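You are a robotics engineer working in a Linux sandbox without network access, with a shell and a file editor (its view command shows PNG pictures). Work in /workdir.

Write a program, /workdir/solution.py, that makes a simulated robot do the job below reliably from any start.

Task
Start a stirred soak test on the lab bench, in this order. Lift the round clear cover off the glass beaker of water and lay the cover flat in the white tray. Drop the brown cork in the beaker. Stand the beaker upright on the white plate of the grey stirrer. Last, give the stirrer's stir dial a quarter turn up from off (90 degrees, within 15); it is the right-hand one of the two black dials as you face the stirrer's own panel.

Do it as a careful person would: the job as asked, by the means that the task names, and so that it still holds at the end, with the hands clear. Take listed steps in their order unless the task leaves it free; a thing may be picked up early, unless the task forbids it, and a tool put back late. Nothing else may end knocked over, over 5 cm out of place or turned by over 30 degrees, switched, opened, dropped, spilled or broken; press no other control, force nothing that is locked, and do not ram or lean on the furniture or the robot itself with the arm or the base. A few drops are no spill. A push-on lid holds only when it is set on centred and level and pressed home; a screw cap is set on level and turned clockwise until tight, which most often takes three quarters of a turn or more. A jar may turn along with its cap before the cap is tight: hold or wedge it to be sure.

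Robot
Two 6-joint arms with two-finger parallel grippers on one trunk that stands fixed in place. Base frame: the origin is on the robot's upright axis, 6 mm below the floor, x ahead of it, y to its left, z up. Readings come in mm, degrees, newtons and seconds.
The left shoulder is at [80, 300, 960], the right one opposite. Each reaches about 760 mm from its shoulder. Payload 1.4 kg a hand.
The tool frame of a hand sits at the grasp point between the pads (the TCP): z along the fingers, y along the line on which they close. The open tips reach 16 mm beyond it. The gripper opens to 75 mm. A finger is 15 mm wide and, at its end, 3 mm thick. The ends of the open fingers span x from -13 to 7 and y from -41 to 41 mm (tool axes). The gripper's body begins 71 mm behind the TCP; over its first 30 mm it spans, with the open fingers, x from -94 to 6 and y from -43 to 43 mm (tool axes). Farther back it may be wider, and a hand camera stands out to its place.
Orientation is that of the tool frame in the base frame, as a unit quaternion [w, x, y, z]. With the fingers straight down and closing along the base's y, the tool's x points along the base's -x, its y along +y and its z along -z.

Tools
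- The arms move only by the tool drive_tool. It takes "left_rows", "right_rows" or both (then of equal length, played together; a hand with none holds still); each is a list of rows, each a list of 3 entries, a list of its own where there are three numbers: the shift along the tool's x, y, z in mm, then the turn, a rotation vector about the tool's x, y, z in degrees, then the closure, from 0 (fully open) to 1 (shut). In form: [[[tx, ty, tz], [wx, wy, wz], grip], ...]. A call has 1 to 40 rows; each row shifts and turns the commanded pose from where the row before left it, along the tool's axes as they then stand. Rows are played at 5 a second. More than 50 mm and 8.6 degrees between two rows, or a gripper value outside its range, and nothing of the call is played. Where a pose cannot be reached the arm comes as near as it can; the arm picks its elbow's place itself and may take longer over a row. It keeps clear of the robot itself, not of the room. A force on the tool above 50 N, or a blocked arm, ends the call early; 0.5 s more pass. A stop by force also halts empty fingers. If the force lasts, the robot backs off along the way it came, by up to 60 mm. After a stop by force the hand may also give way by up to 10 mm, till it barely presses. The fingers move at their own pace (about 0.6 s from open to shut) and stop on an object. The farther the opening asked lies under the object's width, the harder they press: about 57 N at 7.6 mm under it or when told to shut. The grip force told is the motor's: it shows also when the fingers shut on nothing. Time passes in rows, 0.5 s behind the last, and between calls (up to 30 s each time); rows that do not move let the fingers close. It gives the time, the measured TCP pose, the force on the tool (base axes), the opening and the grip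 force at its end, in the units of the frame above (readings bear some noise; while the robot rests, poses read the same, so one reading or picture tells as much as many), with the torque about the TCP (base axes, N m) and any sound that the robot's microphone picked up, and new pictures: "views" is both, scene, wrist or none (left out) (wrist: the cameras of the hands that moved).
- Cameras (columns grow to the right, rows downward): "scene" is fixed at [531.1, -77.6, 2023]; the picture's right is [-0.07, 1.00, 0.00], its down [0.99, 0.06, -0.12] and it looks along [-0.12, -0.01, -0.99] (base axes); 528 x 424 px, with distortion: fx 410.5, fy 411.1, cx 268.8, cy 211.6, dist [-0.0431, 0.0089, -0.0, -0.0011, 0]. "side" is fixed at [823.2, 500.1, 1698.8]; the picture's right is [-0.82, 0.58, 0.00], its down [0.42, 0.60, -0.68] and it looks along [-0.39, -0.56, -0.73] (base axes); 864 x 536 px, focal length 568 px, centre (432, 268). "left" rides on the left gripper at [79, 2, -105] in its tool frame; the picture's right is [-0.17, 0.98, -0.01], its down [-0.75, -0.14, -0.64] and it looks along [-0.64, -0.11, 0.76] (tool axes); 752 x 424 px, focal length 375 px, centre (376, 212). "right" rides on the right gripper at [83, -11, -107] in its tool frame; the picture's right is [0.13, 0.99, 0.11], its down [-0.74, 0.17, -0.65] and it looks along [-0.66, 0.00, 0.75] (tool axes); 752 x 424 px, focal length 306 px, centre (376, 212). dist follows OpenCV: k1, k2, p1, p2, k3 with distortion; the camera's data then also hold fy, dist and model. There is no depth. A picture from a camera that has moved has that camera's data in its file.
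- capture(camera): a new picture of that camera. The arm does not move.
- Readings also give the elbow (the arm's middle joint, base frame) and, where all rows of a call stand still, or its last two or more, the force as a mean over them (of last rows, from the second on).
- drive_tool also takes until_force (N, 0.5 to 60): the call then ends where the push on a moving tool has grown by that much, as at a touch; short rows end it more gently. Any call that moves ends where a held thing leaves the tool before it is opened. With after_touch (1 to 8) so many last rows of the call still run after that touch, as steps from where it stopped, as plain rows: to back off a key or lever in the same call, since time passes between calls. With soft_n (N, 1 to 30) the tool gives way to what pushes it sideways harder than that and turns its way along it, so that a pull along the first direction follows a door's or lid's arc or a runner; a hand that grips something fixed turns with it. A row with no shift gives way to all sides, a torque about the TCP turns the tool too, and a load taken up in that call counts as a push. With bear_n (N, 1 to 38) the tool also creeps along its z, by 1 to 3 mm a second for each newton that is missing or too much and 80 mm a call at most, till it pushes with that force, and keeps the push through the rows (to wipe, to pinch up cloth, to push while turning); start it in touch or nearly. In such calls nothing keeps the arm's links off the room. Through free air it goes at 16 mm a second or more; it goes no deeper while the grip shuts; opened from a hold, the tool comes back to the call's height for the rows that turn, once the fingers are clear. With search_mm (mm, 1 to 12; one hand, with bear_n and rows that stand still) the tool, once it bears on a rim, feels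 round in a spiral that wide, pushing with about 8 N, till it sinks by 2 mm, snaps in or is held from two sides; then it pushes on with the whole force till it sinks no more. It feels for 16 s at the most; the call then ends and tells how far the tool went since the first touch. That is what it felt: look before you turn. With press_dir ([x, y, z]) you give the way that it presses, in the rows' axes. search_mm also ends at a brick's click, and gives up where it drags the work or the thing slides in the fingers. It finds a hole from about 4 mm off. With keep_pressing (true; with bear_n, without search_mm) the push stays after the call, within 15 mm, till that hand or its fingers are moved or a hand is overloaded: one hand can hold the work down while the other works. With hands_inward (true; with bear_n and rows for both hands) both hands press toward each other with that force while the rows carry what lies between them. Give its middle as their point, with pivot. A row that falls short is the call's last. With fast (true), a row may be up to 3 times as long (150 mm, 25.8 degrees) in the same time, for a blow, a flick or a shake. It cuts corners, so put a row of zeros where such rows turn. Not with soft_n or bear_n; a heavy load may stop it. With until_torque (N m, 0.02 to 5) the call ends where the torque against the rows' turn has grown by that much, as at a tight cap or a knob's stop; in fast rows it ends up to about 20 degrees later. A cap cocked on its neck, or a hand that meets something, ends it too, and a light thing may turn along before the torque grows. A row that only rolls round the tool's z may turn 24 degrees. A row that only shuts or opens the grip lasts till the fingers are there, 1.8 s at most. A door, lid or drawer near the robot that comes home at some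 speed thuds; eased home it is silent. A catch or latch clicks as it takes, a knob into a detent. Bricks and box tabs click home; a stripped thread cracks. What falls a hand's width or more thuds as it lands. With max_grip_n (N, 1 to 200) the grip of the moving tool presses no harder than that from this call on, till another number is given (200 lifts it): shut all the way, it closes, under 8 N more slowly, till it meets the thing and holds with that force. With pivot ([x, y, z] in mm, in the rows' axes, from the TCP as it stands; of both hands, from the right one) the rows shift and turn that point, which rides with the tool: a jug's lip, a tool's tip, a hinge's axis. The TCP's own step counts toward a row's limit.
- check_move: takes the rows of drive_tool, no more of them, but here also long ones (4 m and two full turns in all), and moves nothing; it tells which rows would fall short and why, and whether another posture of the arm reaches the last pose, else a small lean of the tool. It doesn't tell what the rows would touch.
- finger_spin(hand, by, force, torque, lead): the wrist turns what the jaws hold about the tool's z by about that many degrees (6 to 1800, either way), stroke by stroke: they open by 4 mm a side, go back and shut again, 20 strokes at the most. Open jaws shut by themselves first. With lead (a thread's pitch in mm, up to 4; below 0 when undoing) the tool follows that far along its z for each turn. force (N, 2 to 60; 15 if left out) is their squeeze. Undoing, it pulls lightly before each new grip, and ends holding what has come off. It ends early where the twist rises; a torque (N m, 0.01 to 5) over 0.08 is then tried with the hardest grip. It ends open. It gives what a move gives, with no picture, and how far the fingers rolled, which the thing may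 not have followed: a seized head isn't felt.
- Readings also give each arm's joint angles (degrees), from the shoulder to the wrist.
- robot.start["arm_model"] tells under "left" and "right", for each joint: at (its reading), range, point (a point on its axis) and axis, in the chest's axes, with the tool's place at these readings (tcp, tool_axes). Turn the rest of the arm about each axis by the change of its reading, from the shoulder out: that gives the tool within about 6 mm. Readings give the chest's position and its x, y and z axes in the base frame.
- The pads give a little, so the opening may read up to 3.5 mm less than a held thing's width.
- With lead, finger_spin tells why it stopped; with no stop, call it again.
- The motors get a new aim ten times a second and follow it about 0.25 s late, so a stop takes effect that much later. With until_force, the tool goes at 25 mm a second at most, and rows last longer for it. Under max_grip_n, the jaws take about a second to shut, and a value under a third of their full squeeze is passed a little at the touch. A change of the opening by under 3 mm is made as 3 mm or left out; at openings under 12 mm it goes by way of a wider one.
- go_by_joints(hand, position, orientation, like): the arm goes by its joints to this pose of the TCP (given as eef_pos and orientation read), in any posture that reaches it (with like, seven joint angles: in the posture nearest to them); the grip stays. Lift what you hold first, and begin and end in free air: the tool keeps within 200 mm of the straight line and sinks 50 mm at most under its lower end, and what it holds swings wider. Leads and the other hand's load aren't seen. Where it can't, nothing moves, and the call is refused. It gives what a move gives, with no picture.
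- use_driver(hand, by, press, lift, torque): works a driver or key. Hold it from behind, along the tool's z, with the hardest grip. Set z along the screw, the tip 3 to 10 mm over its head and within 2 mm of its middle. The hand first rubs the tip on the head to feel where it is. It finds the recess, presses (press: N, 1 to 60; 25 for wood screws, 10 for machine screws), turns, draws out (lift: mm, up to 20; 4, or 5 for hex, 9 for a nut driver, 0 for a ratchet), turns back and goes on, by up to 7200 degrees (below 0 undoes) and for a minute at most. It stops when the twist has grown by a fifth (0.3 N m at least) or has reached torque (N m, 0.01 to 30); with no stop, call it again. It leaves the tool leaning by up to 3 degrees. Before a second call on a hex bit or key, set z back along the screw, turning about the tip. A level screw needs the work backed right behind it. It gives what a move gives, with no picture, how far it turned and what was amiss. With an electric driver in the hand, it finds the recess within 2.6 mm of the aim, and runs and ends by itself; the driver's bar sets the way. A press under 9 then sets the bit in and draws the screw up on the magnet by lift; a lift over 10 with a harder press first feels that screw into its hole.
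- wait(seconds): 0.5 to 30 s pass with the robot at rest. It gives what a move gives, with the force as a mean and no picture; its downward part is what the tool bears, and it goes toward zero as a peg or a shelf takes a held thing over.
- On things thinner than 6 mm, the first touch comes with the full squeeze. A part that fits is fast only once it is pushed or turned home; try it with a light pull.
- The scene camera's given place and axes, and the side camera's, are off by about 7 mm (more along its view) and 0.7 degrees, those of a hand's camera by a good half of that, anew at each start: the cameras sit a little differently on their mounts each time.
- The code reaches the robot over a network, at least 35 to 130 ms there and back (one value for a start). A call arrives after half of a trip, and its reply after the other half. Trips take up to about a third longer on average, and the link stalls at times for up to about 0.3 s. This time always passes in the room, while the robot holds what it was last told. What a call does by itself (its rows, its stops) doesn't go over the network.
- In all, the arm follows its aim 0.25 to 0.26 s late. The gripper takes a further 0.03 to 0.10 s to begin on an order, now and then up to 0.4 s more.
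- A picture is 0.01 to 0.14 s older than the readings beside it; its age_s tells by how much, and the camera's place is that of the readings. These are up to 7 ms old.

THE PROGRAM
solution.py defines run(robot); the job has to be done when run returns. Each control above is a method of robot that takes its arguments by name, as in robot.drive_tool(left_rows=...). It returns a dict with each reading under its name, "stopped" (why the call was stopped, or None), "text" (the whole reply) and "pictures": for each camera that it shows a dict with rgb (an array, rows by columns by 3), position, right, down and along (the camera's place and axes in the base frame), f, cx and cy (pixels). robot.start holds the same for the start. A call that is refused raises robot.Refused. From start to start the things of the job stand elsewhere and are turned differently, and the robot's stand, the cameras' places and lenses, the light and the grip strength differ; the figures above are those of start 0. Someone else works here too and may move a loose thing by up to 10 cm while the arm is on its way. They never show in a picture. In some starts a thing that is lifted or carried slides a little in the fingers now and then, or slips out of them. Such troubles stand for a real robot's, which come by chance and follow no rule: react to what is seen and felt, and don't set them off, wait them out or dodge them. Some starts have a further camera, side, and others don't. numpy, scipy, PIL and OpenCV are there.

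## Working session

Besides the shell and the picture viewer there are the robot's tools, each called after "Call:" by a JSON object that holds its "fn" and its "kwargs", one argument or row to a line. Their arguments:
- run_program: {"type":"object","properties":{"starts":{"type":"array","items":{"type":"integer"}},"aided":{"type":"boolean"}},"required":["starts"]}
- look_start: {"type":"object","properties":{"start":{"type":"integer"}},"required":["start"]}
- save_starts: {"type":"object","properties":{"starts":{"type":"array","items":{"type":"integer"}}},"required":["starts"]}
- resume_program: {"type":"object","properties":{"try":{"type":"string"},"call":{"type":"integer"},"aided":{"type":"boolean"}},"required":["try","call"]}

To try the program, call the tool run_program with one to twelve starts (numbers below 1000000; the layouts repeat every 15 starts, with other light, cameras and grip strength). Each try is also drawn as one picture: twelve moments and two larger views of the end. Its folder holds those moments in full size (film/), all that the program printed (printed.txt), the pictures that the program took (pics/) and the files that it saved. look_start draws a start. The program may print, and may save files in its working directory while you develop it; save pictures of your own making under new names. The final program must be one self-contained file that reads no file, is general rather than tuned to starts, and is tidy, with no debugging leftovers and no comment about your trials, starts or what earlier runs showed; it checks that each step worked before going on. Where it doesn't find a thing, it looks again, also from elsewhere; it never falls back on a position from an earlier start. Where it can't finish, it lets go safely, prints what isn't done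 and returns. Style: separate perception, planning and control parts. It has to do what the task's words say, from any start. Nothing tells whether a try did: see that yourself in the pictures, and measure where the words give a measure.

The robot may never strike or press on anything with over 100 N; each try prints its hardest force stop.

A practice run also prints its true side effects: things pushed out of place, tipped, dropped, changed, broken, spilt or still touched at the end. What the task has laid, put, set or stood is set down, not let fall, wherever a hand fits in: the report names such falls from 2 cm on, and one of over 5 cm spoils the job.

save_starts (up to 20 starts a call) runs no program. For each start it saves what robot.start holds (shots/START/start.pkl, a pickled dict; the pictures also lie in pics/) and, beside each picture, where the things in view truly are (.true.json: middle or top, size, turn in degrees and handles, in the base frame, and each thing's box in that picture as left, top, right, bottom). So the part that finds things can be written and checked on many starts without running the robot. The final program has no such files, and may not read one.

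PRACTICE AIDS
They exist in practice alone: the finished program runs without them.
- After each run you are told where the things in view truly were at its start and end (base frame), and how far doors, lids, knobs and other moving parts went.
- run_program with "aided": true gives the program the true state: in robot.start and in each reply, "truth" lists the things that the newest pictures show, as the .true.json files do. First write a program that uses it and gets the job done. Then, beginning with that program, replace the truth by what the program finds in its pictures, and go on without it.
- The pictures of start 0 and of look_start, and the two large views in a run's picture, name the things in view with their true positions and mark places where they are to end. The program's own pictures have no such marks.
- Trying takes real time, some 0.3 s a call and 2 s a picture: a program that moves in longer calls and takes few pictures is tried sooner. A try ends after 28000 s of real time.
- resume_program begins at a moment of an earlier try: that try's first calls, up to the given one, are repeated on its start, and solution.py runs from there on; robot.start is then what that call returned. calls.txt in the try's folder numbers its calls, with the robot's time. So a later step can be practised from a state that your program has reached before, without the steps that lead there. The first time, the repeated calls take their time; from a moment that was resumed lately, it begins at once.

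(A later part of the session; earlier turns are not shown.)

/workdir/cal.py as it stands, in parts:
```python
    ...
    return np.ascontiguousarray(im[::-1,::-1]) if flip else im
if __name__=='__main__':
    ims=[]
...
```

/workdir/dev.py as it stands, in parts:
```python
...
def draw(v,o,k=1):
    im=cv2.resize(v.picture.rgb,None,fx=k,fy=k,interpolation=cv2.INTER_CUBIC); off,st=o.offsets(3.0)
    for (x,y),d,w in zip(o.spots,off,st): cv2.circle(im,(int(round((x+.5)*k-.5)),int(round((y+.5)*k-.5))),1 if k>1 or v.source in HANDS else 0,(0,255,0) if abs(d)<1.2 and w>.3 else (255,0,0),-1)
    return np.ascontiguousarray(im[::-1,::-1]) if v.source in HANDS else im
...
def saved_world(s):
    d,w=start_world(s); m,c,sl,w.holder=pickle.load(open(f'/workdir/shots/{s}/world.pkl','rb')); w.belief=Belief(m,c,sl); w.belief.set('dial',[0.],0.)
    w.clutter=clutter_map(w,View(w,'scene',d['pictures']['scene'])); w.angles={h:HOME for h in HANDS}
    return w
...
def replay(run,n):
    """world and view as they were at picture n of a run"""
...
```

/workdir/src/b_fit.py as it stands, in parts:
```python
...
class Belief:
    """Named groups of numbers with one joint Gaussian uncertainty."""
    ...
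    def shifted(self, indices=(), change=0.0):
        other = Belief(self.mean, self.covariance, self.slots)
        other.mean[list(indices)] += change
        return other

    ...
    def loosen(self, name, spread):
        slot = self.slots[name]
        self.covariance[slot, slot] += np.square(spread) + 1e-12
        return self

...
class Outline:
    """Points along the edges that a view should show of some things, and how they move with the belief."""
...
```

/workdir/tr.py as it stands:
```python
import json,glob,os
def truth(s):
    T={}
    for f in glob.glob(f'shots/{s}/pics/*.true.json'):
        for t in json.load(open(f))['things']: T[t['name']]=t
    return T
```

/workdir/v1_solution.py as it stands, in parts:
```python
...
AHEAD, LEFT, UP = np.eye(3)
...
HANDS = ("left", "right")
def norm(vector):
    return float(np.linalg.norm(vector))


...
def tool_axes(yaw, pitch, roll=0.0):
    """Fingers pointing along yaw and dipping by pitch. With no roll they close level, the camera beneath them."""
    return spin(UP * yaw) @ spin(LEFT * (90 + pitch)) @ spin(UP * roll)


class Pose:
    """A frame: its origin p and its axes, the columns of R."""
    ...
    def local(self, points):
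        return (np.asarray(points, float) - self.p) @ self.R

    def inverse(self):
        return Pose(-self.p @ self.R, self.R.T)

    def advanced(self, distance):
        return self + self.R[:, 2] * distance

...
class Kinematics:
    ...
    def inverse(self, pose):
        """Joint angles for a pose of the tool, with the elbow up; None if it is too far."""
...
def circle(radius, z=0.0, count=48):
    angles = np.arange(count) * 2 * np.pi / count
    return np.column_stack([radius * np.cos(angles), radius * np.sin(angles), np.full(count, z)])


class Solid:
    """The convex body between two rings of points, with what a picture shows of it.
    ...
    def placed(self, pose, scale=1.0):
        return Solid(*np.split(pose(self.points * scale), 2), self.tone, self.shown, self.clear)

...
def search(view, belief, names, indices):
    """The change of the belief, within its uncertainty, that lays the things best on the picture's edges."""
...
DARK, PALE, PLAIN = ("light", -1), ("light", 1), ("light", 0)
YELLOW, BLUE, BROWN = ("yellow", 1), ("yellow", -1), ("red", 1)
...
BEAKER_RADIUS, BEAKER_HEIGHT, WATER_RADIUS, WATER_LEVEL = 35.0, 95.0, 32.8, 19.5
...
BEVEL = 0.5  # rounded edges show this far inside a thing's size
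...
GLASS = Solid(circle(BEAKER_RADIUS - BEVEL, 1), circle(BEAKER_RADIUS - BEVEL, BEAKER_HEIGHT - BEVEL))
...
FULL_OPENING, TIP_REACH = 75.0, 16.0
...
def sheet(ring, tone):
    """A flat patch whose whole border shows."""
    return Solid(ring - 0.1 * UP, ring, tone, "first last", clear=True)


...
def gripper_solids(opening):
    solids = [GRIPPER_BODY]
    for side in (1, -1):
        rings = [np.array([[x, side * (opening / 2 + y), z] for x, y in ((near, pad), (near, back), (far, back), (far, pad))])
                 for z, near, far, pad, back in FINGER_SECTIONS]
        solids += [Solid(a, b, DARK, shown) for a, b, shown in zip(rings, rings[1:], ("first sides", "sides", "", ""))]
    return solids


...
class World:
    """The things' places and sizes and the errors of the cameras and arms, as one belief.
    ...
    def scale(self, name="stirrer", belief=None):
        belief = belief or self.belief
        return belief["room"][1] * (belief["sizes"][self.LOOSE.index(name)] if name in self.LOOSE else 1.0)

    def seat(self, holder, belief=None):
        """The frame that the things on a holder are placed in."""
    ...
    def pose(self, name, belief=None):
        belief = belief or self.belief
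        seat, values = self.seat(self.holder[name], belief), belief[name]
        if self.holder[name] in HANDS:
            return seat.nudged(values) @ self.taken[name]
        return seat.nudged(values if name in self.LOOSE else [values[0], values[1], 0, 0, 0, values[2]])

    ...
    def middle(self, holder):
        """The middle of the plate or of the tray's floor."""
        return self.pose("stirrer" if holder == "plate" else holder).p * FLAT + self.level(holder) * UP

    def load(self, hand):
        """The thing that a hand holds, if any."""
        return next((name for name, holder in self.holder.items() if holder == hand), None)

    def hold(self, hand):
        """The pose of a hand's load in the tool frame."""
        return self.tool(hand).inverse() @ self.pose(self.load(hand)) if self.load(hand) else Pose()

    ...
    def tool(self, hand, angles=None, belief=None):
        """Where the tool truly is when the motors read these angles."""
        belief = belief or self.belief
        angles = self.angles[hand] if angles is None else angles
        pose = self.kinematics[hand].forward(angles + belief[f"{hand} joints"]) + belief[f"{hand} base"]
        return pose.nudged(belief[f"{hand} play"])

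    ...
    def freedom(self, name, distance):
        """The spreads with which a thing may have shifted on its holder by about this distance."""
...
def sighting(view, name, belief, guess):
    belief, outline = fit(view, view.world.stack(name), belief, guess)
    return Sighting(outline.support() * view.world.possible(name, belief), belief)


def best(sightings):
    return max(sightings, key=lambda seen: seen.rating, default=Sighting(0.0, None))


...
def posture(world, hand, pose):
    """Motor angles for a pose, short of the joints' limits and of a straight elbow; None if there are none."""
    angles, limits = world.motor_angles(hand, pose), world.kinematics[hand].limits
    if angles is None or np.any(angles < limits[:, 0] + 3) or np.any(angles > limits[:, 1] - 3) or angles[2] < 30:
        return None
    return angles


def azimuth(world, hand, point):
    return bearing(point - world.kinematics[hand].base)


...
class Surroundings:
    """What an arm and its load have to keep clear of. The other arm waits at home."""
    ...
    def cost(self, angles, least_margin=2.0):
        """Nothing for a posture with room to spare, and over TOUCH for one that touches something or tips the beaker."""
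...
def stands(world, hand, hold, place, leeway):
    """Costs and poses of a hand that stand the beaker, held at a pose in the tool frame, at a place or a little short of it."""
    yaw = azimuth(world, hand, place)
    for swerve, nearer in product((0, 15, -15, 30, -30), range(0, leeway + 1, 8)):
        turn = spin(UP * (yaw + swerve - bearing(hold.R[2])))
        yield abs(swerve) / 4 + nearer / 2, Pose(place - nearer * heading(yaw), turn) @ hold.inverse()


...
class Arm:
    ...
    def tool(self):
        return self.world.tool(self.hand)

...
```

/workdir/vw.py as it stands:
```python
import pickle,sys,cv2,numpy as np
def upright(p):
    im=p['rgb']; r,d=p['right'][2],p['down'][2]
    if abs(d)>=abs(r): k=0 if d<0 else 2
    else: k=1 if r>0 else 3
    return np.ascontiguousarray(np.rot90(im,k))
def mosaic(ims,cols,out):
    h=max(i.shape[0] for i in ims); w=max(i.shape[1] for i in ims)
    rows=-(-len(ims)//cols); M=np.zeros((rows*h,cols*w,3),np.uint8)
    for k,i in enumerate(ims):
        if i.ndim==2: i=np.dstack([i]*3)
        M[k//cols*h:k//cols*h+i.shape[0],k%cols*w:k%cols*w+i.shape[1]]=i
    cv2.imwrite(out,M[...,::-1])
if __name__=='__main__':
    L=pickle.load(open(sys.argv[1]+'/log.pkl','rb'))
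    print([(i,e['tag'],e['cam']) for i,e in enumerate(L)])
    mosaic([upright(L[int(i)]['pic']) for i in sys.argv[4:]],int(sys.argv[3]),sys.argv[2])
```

View /workdir/v/a.png

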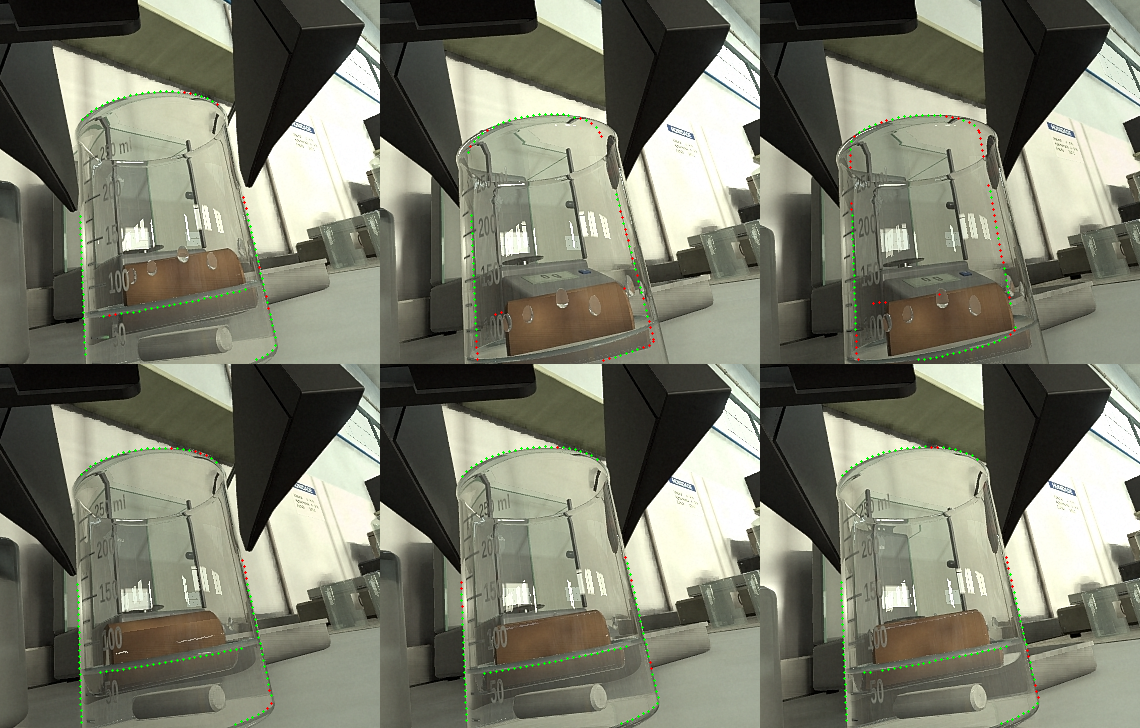

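```bash
cd /workdir && cat src/b_fit.py; cat > t17.py <<'E'
from dev import *
D=pickle.load(open('/workdir/runs/015_start101/looks.pkl','rb'))
ims=[]
for f in ('014_start101/pics/126_left.png','014_start101/pics/135_left.png','014_start101/pics/138_left.png'):
    D['looks'][31]['pic']['rgb']=cv2.imread('runs/'+f)[...,::-1].copy()
    w,E,v,T=replay(D,32); w.belief=B=Belief(*D['looks'][31]['belief'])
    R=[]
    for d in range(0,25,4):
        g=B.shifted(B.slots['beaker'][:3],-d*w.tool('left').R[2]).loosen('beaker',w.freedom('beaker',3))
        s=sighting(v,'beaker',B.shifted().loosen('beaker',w.freedom('beaker',60)),g); R.append(s); print('  ',d,round(s.rating,2),s.belief['beaker'])
    s=best(R); w.belief=s.belief
    print(f,round(s.rating,2),'base in tool',w.hold('left').p,'axis',w.hold('left').R[:,2],'tcp in rim frame z',w.seat('beaker').local(w.tool('left').p)[2].round(1), 'rim centre in tool',w.tool('left').local(w.seat('beaker').p))
    ims.append(draw(v,Outline(v,w.belief,['beaker'],spacing=6))[60:,180:560])
mosaic(ims,3,'v/a.png')
E
python3 t17.py
```

```text
# ======================================================================================================
# Perception: cameras, and fitting solids to the edges in their pictures
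# ======================================================================================================

class Edges:
    """An image's light, yellow and red channels and their slopes, in units of a clear edge."""

    CLEAR_EDGE = {"light": 0.016, "yellow": 0.007, "red": 0.02}
    SECTORS = 12

    def __init__(self, rgb):
        self.rgb = np.asarray(rgb)
        self.size = np.array(self.rgb.shape[1::-1])
        red, green, blue = cv2.split(cv2.GaussianBlur(self.rgb.astype(np.float32), (0, 0), 0.7))
        light = (red + green + blue) / 3 + 40
        self.channels = {"light": 2 * np.sqrt(light / np.median(light)),
                         "yellow": cv2.GaussianBlur(((red + green) / 2 - blue) / light, (0, 0), 0.8),
                         "red": cv2.GaussianBlur((red - (green + blue) / 2) / light, (0, 0), 0.6)}
        self.slopes = {name: np.dstack([cv2.Scharr(plane, -1, 1, 0), cv2.Scharr(plane, -1, 0, 1)])
                       / (32 * self.CLEAR_EDGE[name]) for name, plane in self.channels.items()}
        redder = cv2.blur(self.channels["red"], (3, 3)) - cv2.blur(self.channels["red"], (151, 151))
        self.brown = cv2.dilate((redder > 0.08).astype(np.uint8), np.ones((3, 3), np.uint8))
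        self.maps = {}

    def edge_map(self, channel, signed, tolerance):
        """Per direction and pixel of the half-size picture: how well an edge that faces this way fits there, 0 to 255."""
        key = channel, signed, tolerance
        if key not in self.maps:
            slope = self.slopes[channel]
            layers = []
            for angle in np.arange(self.SECTORS) * 2 * np.pi / self.SECTORS:
                if not signed and angle >= np.pi - 1e-6:
                    layers += layers
                    break
                cosine, sine = np.float32([np.cos(angle), np.sin(angle)])
                across, along = slope[..., 0] * cosine + slope[..., 1] * sine, slope[..., 1] * cosine - slope[..., 0] * sine
                strength = np.maximum((across if signed else np.abs(across)) - 1.5 * np.abs(along), 0)
                layer = cv2.resize(strength / (strength + 1), None, fx=0.5, fy=0.5, interpolation=cv2.INTER_AREA)
                reach = int(tolerance / 4)
                layer = cv2.dilate(layer, cv2.getStructuringElement(cv2.MORPH_ELLIPSE, (2 * reach + 1,) * 2))
                layers.append(cv2.convertScaleAbs(cv2.GaussianBlur(layer, (0, 0), tolerance / 4), alpha=255))
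            self.maps[key] = np.array(layers)
        return self.maps[key]


class Picture(Edges):
    """A camera's image with its lens and its pose as read."""

    def __init__(self, data):
        super().__init__(data["rgb"])
        axes = Rotation.from_matrix(np.column_stack([data["right"], data["down"], data["along"]])).as_matrix()
        self.pose = Pose(data["position"], axes)
        self.focal = np.array([data["f"], data.get("fy", data["f"])])
        self.centre = np.array([data["cx"], data["cy"]]) - 0.5
        self.distortion = data.get("dist")

    def project(self, camera, points):
        """Pixels of points as seen from a camera pose."""
        local = camera.local(points)
        flat = local[..., :2] / np.maximum(local[..., 2:], 5.0)
        if self.distortion is not None:
            k1, k2, p1, p2, k3 = self.distortion
            r2 = np.minimum(np.sum(flat ** 2, -1, keepdims=True), 2.0)
            flat = flat * (1 + r2 * (k1 + r2 * (k2 + r2 * k3)) + 2 * flat @ [[p2], [p1]]) + r2 * [p2, p1]
        return flat * self.focal + self.centre

    def ray(self, camera, pixel):
        flat = (np.asarray(pixel, float) - self.centre) / self.focal
        if self.distortion is not None:
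            flat = cv2.undistortPoints(flat.reshape(1, 1, 2), np.eye(3), np.asarray(self.distortion, float)).ravel()
        return unit(camera.R @ [*flat, 1.0])


def sample(image, pixels, border=cv2.BORDER_REPLICATE):
    """An image's values at a 2-D array of pixels."""
    return cv2.remap(image, pixels.astype(np.float32), None, cv2.INTER_LINEAR, borderMode=border)


class Belief:
    """Named groups of numbers with one joint Gaussian uncertainty."""

    def __init__(self, mean=(), covariance=np.zeros((0, 0)), slots=()):
        self.mean, self.covariance, self.slots = np.array(mean, float), covariance.copy(), dict(slots)

    def __contains__(self, name):
        return name in self.slots

    def __getitem__(self, name):
        return self.mean[self.slots[name]]

    def shifted(self, indices=(), change=0.0):
        other = Belief(self.mean, self.covariance, self.slots)
        other.mean[list(indices)] += change
        return other

    def indices(self, names):
        return np.concatenate([self.slots[name] for name in dict.fromkeys(names)])

    def spread(self, name):
        return np.sqrt(np.diag(self.covariance)[self.slots[name]])

    def set(self, name, values, spread):
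        """Add a group, or forget what was known of it."""
        if name not in self.slots:
            self.slots[name] = len(self.mean) + np.arange(len(values))
            self.mean, self.covariance = np.pad(self.mean, (0, len(values))), np.pad(self.covariance, (0, len(values)))
        slot = self.slots[name]
        self.mean[slot] = values
        self.covariance[slot, :] = self.covariance[:, slot] = 0
        return self.loosen(name, spread)

    def loosen(self, name, spread):
        slot = self.slots[name]
        self.covariance[slot, slot] += np.square(spread) + 1e-12
        return self

    def fade(self, name, kept, spread):
        """Let a group drift back toward zero with this spread, keeping a share of what it was."""
        slot = self.slots[name]
        self.mean[slot] *= kept
        self.covariance[slot, :] *= kept
        self.covariance[:, slot] *= kept
        self.loosen(name, np.sqrt(1 - kept ** 2) * np.asarray(spread))

    def informed(self, indices, rows, misses):
        """The belief after measurements rows @ change = misses, each of unit noise."""
        weight, linked = rows.T @ rows, self.covariance[:, indices]
        gain = linked @ np.linalg.inv(np.eye(len(indices)) + weight @ linked[indices])
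        covariance = self.covariance - gain @ weight @ linked.T
        return Belief(self.mean + gain @ rows.T @ misses, (covariance + covariance.T) / 2, self.slots)


class Outline:
    """Points along the edges that a view should show of some things, and how they move with the belief."""

    def __init__(self, view, belief, names, indices=(), spacing=4.0):
        picture, camera = view.picture, view.camera(belief)
        solids = [(name, solid) for name in names for solid in view.solids(belief, name)]
        screens = [solid for name in view.screens if name not in names for solid in view.solids(belief, name)]
        screens += [solid for name, solid in solids if name in view.screens]
        points = np.vstack([solid.points for _, solid in solids])
        pixels, in_front = picture.project(camera, points), camera.local(points)[:, 2] > 10
        parts, start = [], 0
        for index, (name, solid) in enumerate(solids):
            pairs, outer = solid.edges(camera.p)
            pairs += start
            spans = pixels[pairs[:, 1]] - pixels[pairs[:, 0]]
            lengths = np.minimum(np.linalg.norm(spans, axis=1), 600) * in_front[pairs].all(1)
            marks = np.arange(spacing / 2, lengths.sum(), spacing)
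            edge = np.searchsorted(np.cumsum(lengths), marks)
            share = ((np.cumsum(lengths)[edge] - marks) / lengths[edge])[:, None]
            a, b = pairs[edge].T
            spots = share * pixels[a] + (1 - share) * pixels[b]
            normals = spans[edge] @ [[0, 1], [-1, 0]] / np.linalg.norm(spans[edge], axis=1, keepdims=True)
            middle = pixels[start:start + len(solid.points)].mean(0)
            normals *= np.where(np.sum(normals * (middle - spots), 1) * (solid.tone[1] or 1) < 0, -1, 1)[:, None]
            seen = view.shows(name, spots)
            near = share / camera.local(points[a])[:, 2:], (1 - share) / camera.local(points[b])[:, 2:]
            places = (near[0] * points[a] + near[1] * points[b]) / (near[0] + near[1])
            for screen in screens:
                if screen is not solid and not screen.clear and seen.any():
                    seen &= ~screen.hides(camera.p, places)
            signed = (outer[edge] | solid.clear) & (solid.tone[1] != 0)
            parts.append([part[seen] for part in (a, b, share, spots, normals, signed, np.full(len(a), index))])
            start += len(solid.points)
        a, b, share, self.spots, self.normals, self.signed, self.solid = map(np.concatenate, zip(*parts))
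        self.picture = picture
        self.channel = np.array([solid.tone[0] for _, solid in solids])[self.solid]
        self.pixel_size = camera.local((points[a] + points[b]) / 2)[:, 2] / picture.focal[0]
        self.motion = np.zeros((len(a), 2, len(indices)))
        for column, index in enumerate(indices):
            other = belief.shifted([index], 1e-3)
            moved = np.vstack([solid.points for name in names for solid in view.solids(other, name)])
            change = (picture.project(view.camera(other), moved) - pixels) / 1e-3
            self.motion[..., column] = share * change[a] + (1 - share) * change[b]

    def kinds(self):
        for channel, signed in sorted(set(zip(self.channel, self.signed))):
            yield channel, signed, np.flatnonzero((self.channel == channel) & (self.signed == signed))

    def scores(self, changes, tolerance, most=260):
        """For each row of changes to the belief: about how many of the points come to lie on an edge."""
        total, stride = np.zeros(len(changes)), 1 + len(self.spots) // most
        for channel, signed, which in self.kinds():
            which, layers = which[::stride], self.picture.edge_map(channel, signed, tolerance)
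            angles = np.arctan2(self.normals[which, 1], self.normals[which, 0])
            sector = np.rint(angles * len(layers) / (2 * np.pi)).astype(int) % len(layers)
            cells = ((self.spots[which, :, None] + self.motion[which] @ changes.T + 0.5) / 2).astype(int)
            column, row = np.clip(cells[:, 0], 0, layers.shape[2] - 1), np.clip(cells[:, 1], 0, layers.shape[1] - 1)
            total += stride / 255 * layers[sector[:, None], row, column].sum(0)
        return total

    def offsets(self, reach):
        """How far along its normal each point is from the best edge nearby, and that edge's strength (0 to 1)."""
        steps = np.arange(-reach - 0.5, reach + 0.6, 0.5)
        offset, strength = np.zeros((2, len(self.spots)))
        for channel, signed, which in self.kinds():
            normals = self.normals[which, None]
            tangents = normals @ [[0, 1], [-1, 0]]
            line = self.spots[which, None] + steps[:, None] * normals
            slope = np.mean([sample(self.picture.slopes[channel], line + side * tangents) for side in (-2, 0, 2)], 0)
            across, along = np.sum(slope * normals, 2), np.sum(slope * tangents, 2)
            across = across if signed else np.abs(across)
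            before, here, after = across[:, :-2], across[:, 1:-1], across[:, 2:]
            peaks = np.maximum(here - np.abs(along[:, 1:-1]), 0) * (here > before) * (here >= after)
            best = np.arange(len(which)), np.argmax(peaks * np.exp(-(steps[1:-1] / reach) ** 2), 1)
            bend = np.minimum(before[best] - 2 * here[best] + after[best], -1e-9)
            offset[which] = steps[1:-1][best[1]] + np.clip(0.25 * (before[best] - after[best]) / bend, -0.25, 0.25)
            strength[which] = peaks[best] ** 2 / (peaks[best] ** 2 + 0.5)
        return offset, strength

    def support(self):
        """The share of the outline that lies on edges; less where little of it is in view."""
        offset, strength = self.offsets(3.0)
        hits = strength * np.exp(-0.5 * (offset / np.hypot(0.9, 0.5 / self.pixel_size)) ** 2)
        return float(hits.sum() / (len(hits) + 5))


def search(view, belief, names, indices):
    """The change of the belief, within its uncertainty, that lays the things best on the picture's edges."""
    random = np.random.default_rng(0)
    values, vectors = np.linalg.eigh(belief.covariance[np.ix_(indices, indices)])
    root = vectors * np.sqrt(np.maximum(values, 0))
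    outline = Outline(view, belief, names, indices)
    if len(outline.spots) < 8:
        return np.zeros(len(indices))
    effect = outline.motion.reshape(-1, len(indices)) @ root
    values, vectors = np.linalg.eigh(effect.T @ effect / len(outline.spots))
    telling = values >= min(0.1, values[-1])
    travel, basis = np.sqrt(values[telling]), root @ vectors[:, telling]
    crowd = np.vstack([np.zeros(len(travel)), 1.2 * random.standard_normal((5000, len(travel)))])
    for tolerance in [step for step in (16, 8, 4) if step < 1.5 * travel[-1]] + [2]:
        for _ in range(5):
            merit = 0.3 * outline.scores(crowd @ basis.T, tolerance) - 0.5 * np.sum(crowd ** 2, 1)
            elite = crowd[np.argsort(-merit)[:50]]
            parents = elite[random.integers(len(elite), size=(3, 700))]
            jitter = random.standard_normal(parents[0].shape) * np.minimum(0.5, 0.4 * tolerance / travel)
            crowd = np.vstack([elite, parents[0] + random.random((700, 1)) * (0.7 * (parents[1] - parents[2]) + jitter)])
    return basis @ crowd[0]


def fit(view, names, belief, guess):
    """The belief after fitting the named things to a view, searching from a guess, and their outline as it then lies."""
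    indices = belief.indices(view.groups(names))
    current = guess.shifted(indices, search(view, guess, names, indices))
    for reach in (4.0, 3.0, 2.5, 2.0):
        outline = Outline(view, current, names, indices)
        if not len(outline.spots):
            break
        offset, strength = outline.offsets(reach)
        rows = np.einsum("nik,ni->nk", outline.motion, outline.normals)
        misses = offset + rows @ (current.mean - belief.mean)[indices]
        noise = np.hypot(0.5, 0.3 / outline.pixel_size)
        for _ in range(4):
            left = (misses - rows @ (current.mean - belief.mean)[indices]) / (noise * reach / 2)
            weight = np.sqrt(strength / (1 + left ** 2)) / (2.5 * noise)
            current = belief.informed(indices, rows * weight[:, None], misses * weight)
    return current, Outline(view, current, names)


   0 0.87 [-0.88 -0.54  1.44 -0.19  0.14 -0.69]
   4 0.87 [-0.88 -0.54  1.44 -0.19  0.14 -0.69]
   8 0.87 [-0.88 -0.54  1.44 -0.19  0.14 -0.69]
   12 0.87 [-0.74 -0.51  1.44 -0.27  0.48 -0.86]
   16 0.63 [14.26 -0.42  8.53  0.14  3.25 -0.99]
   20 0.69 [15.74 -0.45  8.82  0.18  3.   -0.96]
   24 0.75 [19.37 -0.49  9.92  0.17  3.09 -1.01]
014_start101/pics/126_left.png 0.87 base in tool [67.02  0.28 27.23] axis [-0.95  0.01 -0.32] tcp in rim frame z -18.9 rim centre in tool [-19.15   0.99  -2.34]
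   0 0.51 [-2.39 -1.26 -1.51  0.07  3.37 -0.87]
   4 0.65 [ 2.45 -1.3   0.03  0.2   3.39 -0.82]
   8 0.91 [12.27 -1.38  1.95  0.01  2.17 -0.96]
   12 0.91 [12.26 -1.38  1.95  0.    2.16 -0.96]
   16 0.91 [12.27 -1.37  1.95  0.01  2.17 -0.97]
   20 0.91 [12.27 -1.37  1.95  0.01  2.17 -0.97]
   24 0.91 [12.26 -1.38  1.95  0.01  2.15 -0.96]
014_start101/pics/135_left.png 0.91 base in tool [80.75 -0.84 25.73] axis [-0.95  0.01 -0.3 ] tcp in rim frame z -6.3 rim centre in tool [-6.24  0.17 -1.28]
   0 0.54 [-1.87 -1.22 -0.05  0.27  4.99 -0.9 ]
   4 0.62 [ 1.71 -1.29 -0.5   0.12  3.17 -0.88]
   8 0.91 [12.42 -1.31  1.67  0.18  1.78 -1.04]
   12 0.91 [12.42 -1.31  1.69  0.17  1.8  -1.05]
   16 0.91 [12.42 -1.32  1.67  0.18  1.78 -1.03]
   20 0.91 [12.42 -1.32  1.67  0.18  1.78 -1.04]
   24 0.91 [12.42 -1.31  1.67  0.18  1.79 -1.04]
014_start101/pics/138_left.png 0.91 base in tool [80.74 -0.94 25.93] axis [-0.95  0.01 -0.3 ] tcp in rim frame z -6.3 rim centre in tool [-6.06  0.27 -1.68]
```

```bash
cd /workdir && cat t8.py ev.py; cat > t18.py <<'E'
import glob,re,numpy as np,sys
for f in sorted(glob.glob('runs/'+(sys.argv[1] if len(sys.argv)>1 else '0*')+'/out.txt')):
    last={}; out=[]
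    for l in open(f):
        m=re.search(r'seen (\w+) (True|False) ([0-9. ]*) ?(\w+) \[.*in tool \[(.*?)\]',l)
        if m:
            p=np.array(m[5].split(),float)
            if m[4] in('left','right'):
                r=max(map(float,m[3].split()),default=0)
                if m[1] in last and (np.linalg.norm(p-last[m[1]])>4 or (m[1]=='beaker' and r<.66)): out.append(f'{m[1]} {(p-last[m[1]]).round(1)} r{r}')
                last[m[1]]=p
            elif m[1]=='beaker': last[m[1]]=p
            else: last.pop(m[1],None)
    if out: print(f.split('/')[1],*out,sep=' | ')
E
python3 t18.py; grep -h 'PLAN carry' runs/01[1-3]*/out.txt | awk '{print $6,$7,$8}' | tr '\n' ';'
```

```text
from dev import *
import multiprocessing as mp
def one(s):
    w=saved_world(s); out=[s]
    def show(n,f,*a):
        t0=time.time()
        try: p=f(w,*a)
        except Setback as e: out.append(f'{n} NONE'); return
        P=p.poses[0]; z=P.R[:,2]; way=''
        for h in HANDS:
            if h!=p.hand and norm(w.angles[h]-HOME)>1:
                try: route(w,h,HOME)
                except Setback: way+=' NOPARK'
                w.angles[h]=HOME
        try: route(w,p.hand,w.motor_angles(p.hand,p.stops[0]))
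        except Setback: way+=' NOWAY'
        w.angles[p.hand]=w.motor_angles(p.hand,p.poses[-1])
        out.append(f"{n} {p.hand[0]} c{p.cost:.0f} y{wrapped(bearing(z)-azimuth(w,p.hand,P.p)):.0f} p{-np.degrees(np.arcsin(z[2])):.0f} r{np.degrees(np.arcsin(np.clip(P.R[2,1],-1,1))):.0f}"+way+(f' {time.time()-t0:.0f}s' if time.time()-t0>3 else '')+' |'); return p
    def hold(p,n,end=None):
        w.angles[p.hand]=w.motor_angles(p.hand,p.poses[0]); w.take(n,p.hand); w.angles[p.hand]=w.motor_angles(p.hand,end or p.poses[-1])
    w.opening={h:26 for h in HANDS}
    p=show('pinch',plan_pinch); hold(p,'cover'); show('lay',plan_lay); del w.holder['cover']
    w.opening={h:64 for h in HANDS}
    p=show('cork',plan_cork_grasp)
    if p: hold(p,'cork'); show('drop',plan_drop)
    del w.holder['cork']; w.opening={h:75 for h in HANDS}
    legs=[('plate',w.middle('plate'))]
    if not can_carry(w,legs[0][1]): legs.insert(0,('bench',plan_relay(w))); out.append(f"RELAY {legs[0][1]-w.pose('beaker').p}")
    for holder,place in legs:
        p=show('beaker',plan_beaker_grasp,place); hold(p,'beaker',p.poses[0]+25*UP); p=show('set',plan_set_down,place); w.put('beaker',holder,(p.poses[0]@w.hold(p.hand)).p,0)
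    w.opening={h:26 for h in HANDS}; show('dial',plan_dial,90)
    print(*out,flush=True)
with mp.Pool(2) as P: P.map(one,[int(a) for a in sys.argv[1:]] or range(15),1)
"""notable events in runs: ev.py GLOB"""
import sys,glob,re,numpy as np
for d in sorted(glob.glob('runs/'+sys.argv[1])):
    out=[]; pic=''
    for l in open(d+'/out.txt'):
        if 'PIC' in l: pic=l.split()[1]
        m=re.search(r'seen (\w+) (True|False) ([\d. ]+) (\w+) .*moved \[([^\]]*)\]',l)
        if m:
            v=np.array(m.group(5).split(),float); r=[float(x) for x in m.group(3).split()]
            if np.linalg.norm(v)>(float(sys.argv[2]) if len(sys.argv)>2 else 8) or m.group(2)=='False' or max(r)<.42: out.append(f"p{pic}:{m.group(1)}/{m.group(4)} {r[0]:.2f}>{max(r):.2f} {v.round().astype(int).tolist()}".replace(', ',','))
        if 'SETBACK' in l and 'carry the beaker' not in l: out.append('SB:'+l.strip()[8:40])
        if 'STEP regroup' in l and len(sys.argv)<4: break
    print(d[5:],' | '.join(out))
009_start0 | cork [-3.6 -0.2  4.5] r0.83 | beaker [-0.6 -0.3  8.1] r0.71
009_start11 | beaker [ 0.1  0.8 -0.3] r0.52 | beaker [ 7.8 -9.4 24.8] r0.52
009_start3 | beaker [-0.1  0.   0. ] r0.65
010_start20 | cover [-18.8   3.1  72.9] r0.81 | cover [ 2.6 -0.1 -9.6] r0.72
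010_start21 | cork [-3.7  0.4  5.6] r0.79
010_start24 | cork [-3.5  0.   4. ] r0.86
011_start20 | beaker [ 3.6 -0.7 -5.6] r0.8
011_start31 | cork [-3.5 -0.8  5.4] r0.84
011_start33 | beaker [-4.   1.1  4.2] r0.81
011_start36 | cover [ 4.8  0.9 -2.8] r0.7
011_start37 | beaker [-2.2 -1.2 -3.3] r0.65 | beaker [ 4.1  1.1 -3.4] r0.83
011_start41 | beaker [-5.5 -2.   2.5] r0.65 | beaker [-5.4 -1.9  7.2] r0.74
012_start0 | cork [-3.1 -0.4  4.6] r0.84 | beaker [ 0.  -1.3  5.7] r0.8
012_start39 | beaker [-3.5 -2.4  3.4] r0.83 | beaker [-2.2 -2.1  2.8] r0.84
012_start40 | beaker [ 0.3 -0.9  0.2] r0.63
013_start48 | beaker [-4.6  1.6  3. ] r0.85
013_start51 | cork [-2.9  0.   4.4] r0.85 | beaker [-3.6 -1.3  3.3] r0.78
013_start53 | cork [ 3.2  1.7 -3.5] r0.67
015_start101 | cork [-2.1 -0.1  5.2] r0.78
c21 y30 p28;c21 y30 p28;c36 y-30 p19;c36 y-30 p19;c9 y20 p25;c9 y20 p25;c0 y0 p19;c0 y0 p19;c12 y30 p25;c12 y30 p25;c36 y10 p19;c36 y10 p19;c10 y20 p22;c10 y20 p22;c3 y0 p22;c3 y0 p22;c30 y10 p4;c4 y0 p25;c4 y0 p25;c30 y10 p4;c137 y0 p7;c137 y0 p7;c30 y10 p13;c2 y0 p22;c2 y0 p22;c30 y10 p13;c17 y0 p31;c17 y0 p31;c42 y20 p16;c42 y20 p16;c11 y30 p25;c11 y30 p25;c12 y30 p25;c12 y30 p25;c9 y10 p31;c9 y10 p31;c6 y0 p31;c6 y0 p31;c51 y20 p22;c51 y20 p22;c32 y20 p25;c32 y20 p25;c52 y20 p22;c9 y10 p28;c9 y10 p28;c3 y0 p22;c3 y0 p22;c9 y10 p28;c2 y0 p22;c2 y0 p22;c2 y0 p22;c2 y0 p22;c2 y0 p22;c2 y0 p22;c16 y0 p16;c16 y0 p16;c16 y0 p16;c16 y0 p16;c16 y0 p16;c16 y0 p16;c4 y0 p25;c4 y0 p25;c9 y-20 p25;c9 y-20 p25;c4 y0 p25;c11 y30 p22;c11 y30 p22;c33 y40 p19;c33 y40 p19;c11 y30 p22;c13 y30 p22;
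```

```bash
cd /workdir && cat ed.py && cat > t19.py <<'E'
from dev import *
import multiprocessing as mp
def one(s):
    w=saved_world(s); del w.holder['cover'],w.holder['cork']; w.opening={h:75 for h in HANDS}
    B=w.pose('beaker'); sc=w.scale('beaker'); place=w.middle('plate'); out=[s,f'H{95*sc:.0f}']
    depth = np.interp(FULL_OPENING - 2 * BEAKER_RADIUS * sc, [-1.0, 0.5, 3.0], [-4.0, 3.0, 12.0]); out.append(f'd{depth:.0f}')
    for h in HANDS:
        S=Surroundings(w,h,75,('beaker',)); row=[]
        def ok(P):
            q=posture(w,h,P); return q is not None and S.cost(q)<45
        for pitch in (4,10,16,22,28,34,40):
            lo=[]
            for below in range(55,9,-5):
                G=[Pose(B.p+(95*sc-below)*UP,tool_axes(azimuth(w,h,B.p)+sw,pitch)).advanced(depth-16) for sw in range(-40,41,10)]
                if any(ok(g) and ok(g+25*UP) for g in G): lo.append(below); break
            hold=G[4].inverse()@B
            near=[round(norm((st@hold).p-place)) for c,st in stands(w,h,hold,place,48) if ok(st) and ok(st+25*UP)]
            row.append(f"{lo[0] if lo else '-'}/{min(near) if near else '-'}")
        out.append(h[0]+': '+' '.join(row))
    print(*out,flush=True)
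with mp.Pool(2) as P: P.map(one,range(15),1)
E
python3 t19.py | sort -n
```

```text
def sub(f,a,b,n=1):
    import glob
    f=glob.glob(f'/workdir/src/{f}_*.py')[0]
    s=open(f).read(); assert s.count(a)>=1,(f,a); open(f,'w').write(s.replace(a,b) if n==0 else s.replace(a,b,n))
def cut(f,a,b,new):
    """replace from a up to (not including) b; b None = to the end"""
    import glob
    f=glob.glob(f'/workdir/src/{f}_*.py')[0]
    s=open(f).read(); i=s.index(a); j=len(s) if b is None else s.index(b,i); open(f,'w').write(s[:i]+new+s[j:])
0 H101 d4 l: -/0 15/0 -/32 -/- -/- -/- -/- r: -/32 15/- 30/- 45/- 55/- 55/- 55/-
1 H90 d12 l: -/32 -/0 -/0 -/0 -/16 -/48 -/- r: -/8 -/0 20/16 35/24 50/40 55/- 55/-
2 H89 d12 l: -/40 -/0 10/0 25/0 40/0 55/0 55/0 r: -/- -/- 10/- 25/- -/- -/- -/-
3 H102 d-1 l: -/- -/- -/- -/- -/- -/- -/- r: -/0 10/0 25/0 40/0 55/0 55/16 55/-
4 H88 d12 l: -/32 -/0 15/0 30/0 45/0 55/0 55/0 r: -/- -/- 20/- 30/- 45/- 55/- -/-
5 H90 d12 l: -/- -/- -/- -/- -/- -/- -/- r: -/0 -/0 20/0 35/0 50/0 55/0 55/0
6 H98 d10 l: -/0 10/0 25/0 40/0 55/24 -/- -/- r: -/- 10/- 25/- 40/- 55/- 55/- -/-
7 H99 d8 l: -/0 15/0 30/0 45/0 55/0 55/0 -/- r: -/40 10/- 25/- 40/- 55/- 55/- 55/-
8 H90 d12 l: -/- -/- -/- -/- -/- -/- -/- r: -/0 -/0 15/0 30/0 45/0 55/0 55/0
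9 H100 d5 l: -/0 15/0 30/8 45/24 55/48 -/- -/- r: -/- -/- 20/- 40/- 55/- 55/- -/-
10 H93 d12 l: -/32 -/0 20/0 35/0 50/0 55/0 55/16 r: -/- -/- 20/- 35/- 50/- 55/- 50/-
11 H91 d12 l: -/8 -/0 -/16 -/40 -/- -/- -/- r: -/32 -/40 20/- 35/- 50/- 55/- 55/-
12 H89 d12 l: -/32 -/0 15/0 30/0 45/0 55/0 55/0 r: -/- -/- 20/- 35/- -/- -/- -/-
13 H92 d12 l: -/32 -/0 15/0 30/0 45/0 55/0 55/8 r: -/48 -/- 20/- 35/- 50/- 55/- 55/-
14 H91 d12 l: -/- -/- -/- -/- -/- -/- -/- r: -/0 -/0 10/0 25/0 45/0 55/0 55/0
```

```bash
cd /workdir && cat > t20.py <<'E'
from dev import *
import multiprocessing as mp
def one(d):
    try: D=pickle.load(open(d+'/looks.pkl','rb'))
    except Exception: return
    out=[]
    for L in D['looks']:
        h=L['holder'].get('beaker')
        if h in HANDS and L['cam']==h and 'taken' in L:
            try: w,E,v,T=replay(D,L['n'])
            except Exception as e: return
            B=w.belief; R=[]
            for dd in (0,8,16,24):
                g=B.shifted(B.slots['beaker'][:3],-dd*w.tool(h).R[2]).loosen('beaker',w.freedom('beaker',3))
                R.append(sighting(v,'beaker',B.shifted().loosen('beaker',w.freedom('beaker',60)),g))
            s=best(R); w.belief=s.belief
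            out.append(f"p{L['n']} r{R[0].rating:.2f}/{s.rating:.2f} {-w.seat('beaker').local(w.tool(h).p)[2]:.0f}")
    print(d[5:],*out,sep=' | ',flush=True)
with mp.Pool(2) as P: P.map(one,sorted(glob.glob('runs/'+sys.argv[1])),1)
E
python3 t20.py '0[01][0-59]_*' | sort
```

```text
009_start0
009_start11
009_start3
010_start11
010_start16
010_start20
010_start21
010_start24
010_start29
011_start20 | p23 r0.82/0.82 18 | p24 r0.80/0.80 18 | p25 r0.81/0.81 19
011_start31 | p24 r0.85/0.86 10 | p25 r0.86/0.86 10 | p26 r0.81/0.81 10
011_start32 | p24 r0.85/0.85 20 | p25 r0.84/0.84 20 | p26 r0.79/0.79 21
011_start33 | p24 r0.92/0.92 16 | p25 r0.90/0.90 16 | p26 r0.84/0.84 17
011_start34 | p24 r0.78/0.78 21 | p25 r0.80/0.81 20 | p26 r0.80/0.83 21
011_start36 | p24 r0.77/0.77 21 | p25 r0.77/0.77 21 | p26 r0.76/0.76 22
011_start37 | p24 r0.64/0.64 -6 | p25 r0.76/0.76 19 | p26 r0.83/0.83 17
011_start38 | p23 r0.85/0.85 18 | p24 r0.88/0.88 18 | p25 r0.73/0.73 18
011_start39
011_start40
011_start41 | p24 r0.79/0.79 21 | p25 r0.81/0.81 21 | p26 r0.80/0.80 20 | p31 r0.74/0.74 27 | p32 r0.74/0.74 29 | p33 r0.75/0.75 24
012_start0 | p24 r0.79/0.79 13 | p25 r0.81/0.81 13 | p26 r0.80/0.80 12
012_start30 | p26 r0.82/0.82 17 | p27 r0.79/0.79 17 | p28 r0.69/0.71 15 | p35 r0.82/0.82 20 | p36 r0.76/0.78 20 | p37 r0.82/0.82 21
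012_start35 | p29 r0.76/0.76 18 | p30 r0.75/0.75 18 | p31 r0.67/0.67 18
012_start39 | p26 r0.84/0.84 11 | p27 r0.83/0.83 12 | p28 r0.81/0.81 11
012_start40 | p30 r0.72/0.73 17 | p31 r0.74/0.74 17 | p32 r0.63/0.63 18
012_start42 | p28 r0.73/0.78 18 | p29 r0.75/0.75 18 | p30 r0.76/0.76 18
012_start43 | p34 r0.77/0.79 20 | p35 r0.79/0.79 20 | p36 r0.76/0.76 19
012_start44 | p23 r0.71/0.77 19 | p24 r0.81/0.81 19 | p25 r0.83/0.83 19
013_start46 | p32 r0.83/0.83 11 | p33 r0.84/0.84 11 | p34 r0.76/0.76 13
013_start47 | p32 r0.79/0.80 1 | p33 r0.79/0.79 16 | p34 r0.81/0.81 19
013_start48 | p32 r0.84/0.84 17 | p33 r0.84/0.84 17 | p34 r0.75/0.75 17
013_start51 | p35 r0.80/0.81 18 | p36 r0.83/0.84 18 | p37 r0.82/0.82 21
013_start53 | p33 r0.79/0.79 18 | p34 r0.83/0.83 18 | p35 r0.70/0.70 18
013_start55 | p35 r0.84/0.84 17 | p36 r0.85/0.85 18 | p37 r0.82/0.82 18
015_start101 | p24 r0.89/0.89 20 | p25 r0.82/0.83 20 | p26 r0.74/0.74 20 | p31 r0.90/0.90 21 | p32 r0.89/0.89 21 | p33 r0.92/0.92 22
```

```bash
cd /workdir && cat > t21.py <<'E'
"""held beaker: margin between the true fit and the best false fit, per model variant"""
import dev
from dev import *
import multiprocessing as mp
base=World.solids
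def variant(k):
    def solids(self,name,belief=None):
        S=base(self,name,belief)
        if name!='beaker' or k==0: return S
        b=belief or self.belief; P,sc=self.pose(name,b),self.scale(name,b)
        G=Solid(*np.split(GLASS.points,2),shown='first sides')
        parts=[G,sheet(circle(BEAKER_RADIUS-BEVEL,BEAKER_HEIGHT-BEVEL),PLAIN),sheet(circle(WATER_RADIUS,b['sizes'][3]),BLUE)]
        G.clear=True
        if k==2: parts.append(sheet(circle(WATER_RADIUS,b['sizes'][3]),PLAIN))
        return [p.placed(P,sc) for p in parts]
    World.solids=solids
def one(d):
    D=pickle.load(open(d+'/looks.pkl','rb')); out=[]; prev=None
    for L in D['looks']:
        h=L['holder'].get('beaker')
        if h in HANDS and L['cam']==h and 'taken' in L and prev!=h:
            for k in range(3):
                variant(k); w,E,v,T=replay(D,L['n']); B=w.belief; R=[]
                for dd in (0,-24,-16,-8,8,16,24):
                  for dz in (0,-10,10):
                    g=B.shifted(B.slots['beaker'][:3],-dd*w.tool(h).R[2]+dz*UP).loosen('beaker',w.freedom('beaker',3))
                    R.append(sighting(v,'beaker',B.shifted().loosen('beaker',w.freedom('beaker',60)),g))
                s=best(R); f=best(r for r in R if norm((r.belief['beaker']-s.belief['beaker'])[:3])>7)
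                out.append(f"{s.rating:.2f} {s.belief['beaker'][[0,2,4]].round().astype(int)} / {f.rating:.2f} {f.belief['beaker'][[0,2,4]].round().astype(int) if f.belief else ''}".ljust(42))
        prev=h
    if out: print(d[5:].ljust(13),*out,sep='|',flush=True)
if __name__=='__main__':
  with mp.Pool(2) as P: P.map(one,sorted(glob.glob('runs/'+sys.argv[1])),1)
E
time python3 t21.py '01[1235]_start[1-5][1-9]*' 2>&1 | sort | cut -c1-145
```

```text
011_start31  |0.86 [1 1 2] / 0.75 [21  7 -1]            |0.76 [0 1 1] / 0.66 [-5  6  3]            |0.75 [0 1 1] / 0.65 [-5  7  3]            
011_start32  |0.85 [-2  2  3] / 0.76 [17  8  0]         |0.76 [-2  2  4] / 0.56 [-9  9  3]         |0.75 [-2  2  3] / 0.55 [-9  9  4]         
011_start33  |0.92 [0 0 0] / 0.70 [20  8  1]            |0.79 [-1  0  0] / 0.66 [-8  8  2]         |0.76 [-1  1  0] / 0.56 [16  9  1]         
011_start34  |0.82 [-4  3  1] / 0.76 [15  6 -2]         |0.74 [-4  3  1] / 0.57 [24 12  0]         |0.73 [-4  3  1] / 0.57 [24 12  0]         
011_start36  |0.77 [ 0  0 -1] / 0.66 [-7  7  3]         |0.65 [0 0 0] / 0.60 [-6  6  2]            |0.60 [-4  4  1] / 0.51 [24  9  0]         
011_start37  |0.68 [-4  1  2] / 0.64 [20  8  0]         |0.62 [-4  0  1] / 0.49 [-13   8   3]      |0.64 [-6  3  2] / 0.54 [-12   8   4]      
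011_start38  |0.86 [-3  1  0] / 0.66 [15  6 -4]         |0.72 [-3  1  0] / 0.56 [15  9  1]         |0.71 [-3  1  0] / 0.56 [15  9  1]         
011_start41  |0.79 [-3  2 -1] / 0.70 [16  7  1]         |0.70 [-3  2  2] / 0.55 [23 15  0]         |0.71 [-3  2  2] / 0.55 [23 15  0]         |0.
012_start35  |0.76 [0 0 1] / 0.75 [-17 -15  -1]         |0.66 [0 0 1] / 0.49 [10  5  0]            |0.66 [0 0 1] / 0.44 [18  7 -6]            
012_start39  |0.84 [-4  3  0] / 0.71 [19 12  1]         |0.79 [-4  4  1] / 0.68 [-9  9  2]         |0.79 [-4  4  1] / 0.68 [-9  9  2]         
012_start42  |0.78 [0 0 2] / 0.60 [-18 -11   0]         |0.72 [0 1 3] / 0.58 [-7  6  3]            |0.75 [0 0 1] / 0.58 [-7  7  3]            
012_start43  |0.79 [-2 -2  0] / 0.76 [-19 -17  -4]      |0.71 [-2 -2  0] / 0.50 [-19 -13   1]      |0.68 [-2 -2  0] / 0.45 [17 15 -3]         
012_start44  |0.77 [-3  4  4] / 0.72 [-17 -16  -6]      |0.68 [-2  1  1] / 0.49 [-19 -11  -1]      |0.70 [-2  1  1] / 0.44 [-19 -12  -1]      
013_start46  |0.83 [-1  2  2] / 0.69 [18  8  2]         |0.71 [-2  2  1] / 0.62 [17  6 -1]         |0.72 [-2  2  1] / 0.62 [17  6 -1]         
013_start47  |0.81 [13  7 -1] / 0.80 [-2  4  5]         |0.72 [-4  4  1] / 0.62 [25 14  4]         |0.74 [-4  3  1] / 0.62 [25 14  4]         
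013_start48  |0.84 [-5  3  0] / 0.74 [18  9  1]         |0.74 [-5  4  1] / 0.61 [18  9  0]         |0.74 [-5  3  1] / 0.61 [18  9  0]         
013_start51  |0.81 [ 2 -2 -5] / 0.78 [-3  3  0]         |0.72 [-3  2  1] / 0.61 [ 4 -3 -2]         |0.74 [-3  2  1] / 0.58 [23 12  3]         
013_start53  |0.79 [-1  1  2] / 0.66 [-16  -7   1]      |0.73 [-1  0  1] / 0.54 [-8  7  3]         |0.75 [-1  0  1] / 0.45 [25 10 -5]         
013_start55  |0.85 [-3  3  2] / 0.68 [17  7 -4]         |0.71 [-3  3  1] / 0.62 [-8  8  4]         |0.70 [-3  3  1] / 0.60 [-9  8  5]         
real	2m15.806s
user	4m24.023s
sys	0m0.750s
```

```bash
cd /workdir && cat > t22.py <<'E'
from t21 import *
ims=[]
for run,n in (('011_start33',24),('011_start36',24),('012_start43',34),('013_start53',33)):
    variant(0); w,E,v,T=replay(run,n); B=w.belief
    s=sighting(v,'beaker',B.shifted().loosen('beaker',w.freedom('beaker',60)),B); w.belief=s.belief; variant(1)
    o=Outline(v,w.belief,['beaker'],spacing=8); im=draw(v,o,2); c=2*(v.picture.size-o.spots.mean(0)); x=int(max(c[0]-200,0)); ims.append(im[130:,x:x+400])
mosaic(ims,4,'v/a.png')
E
python3 t22.py
```

```text
(no output)
```

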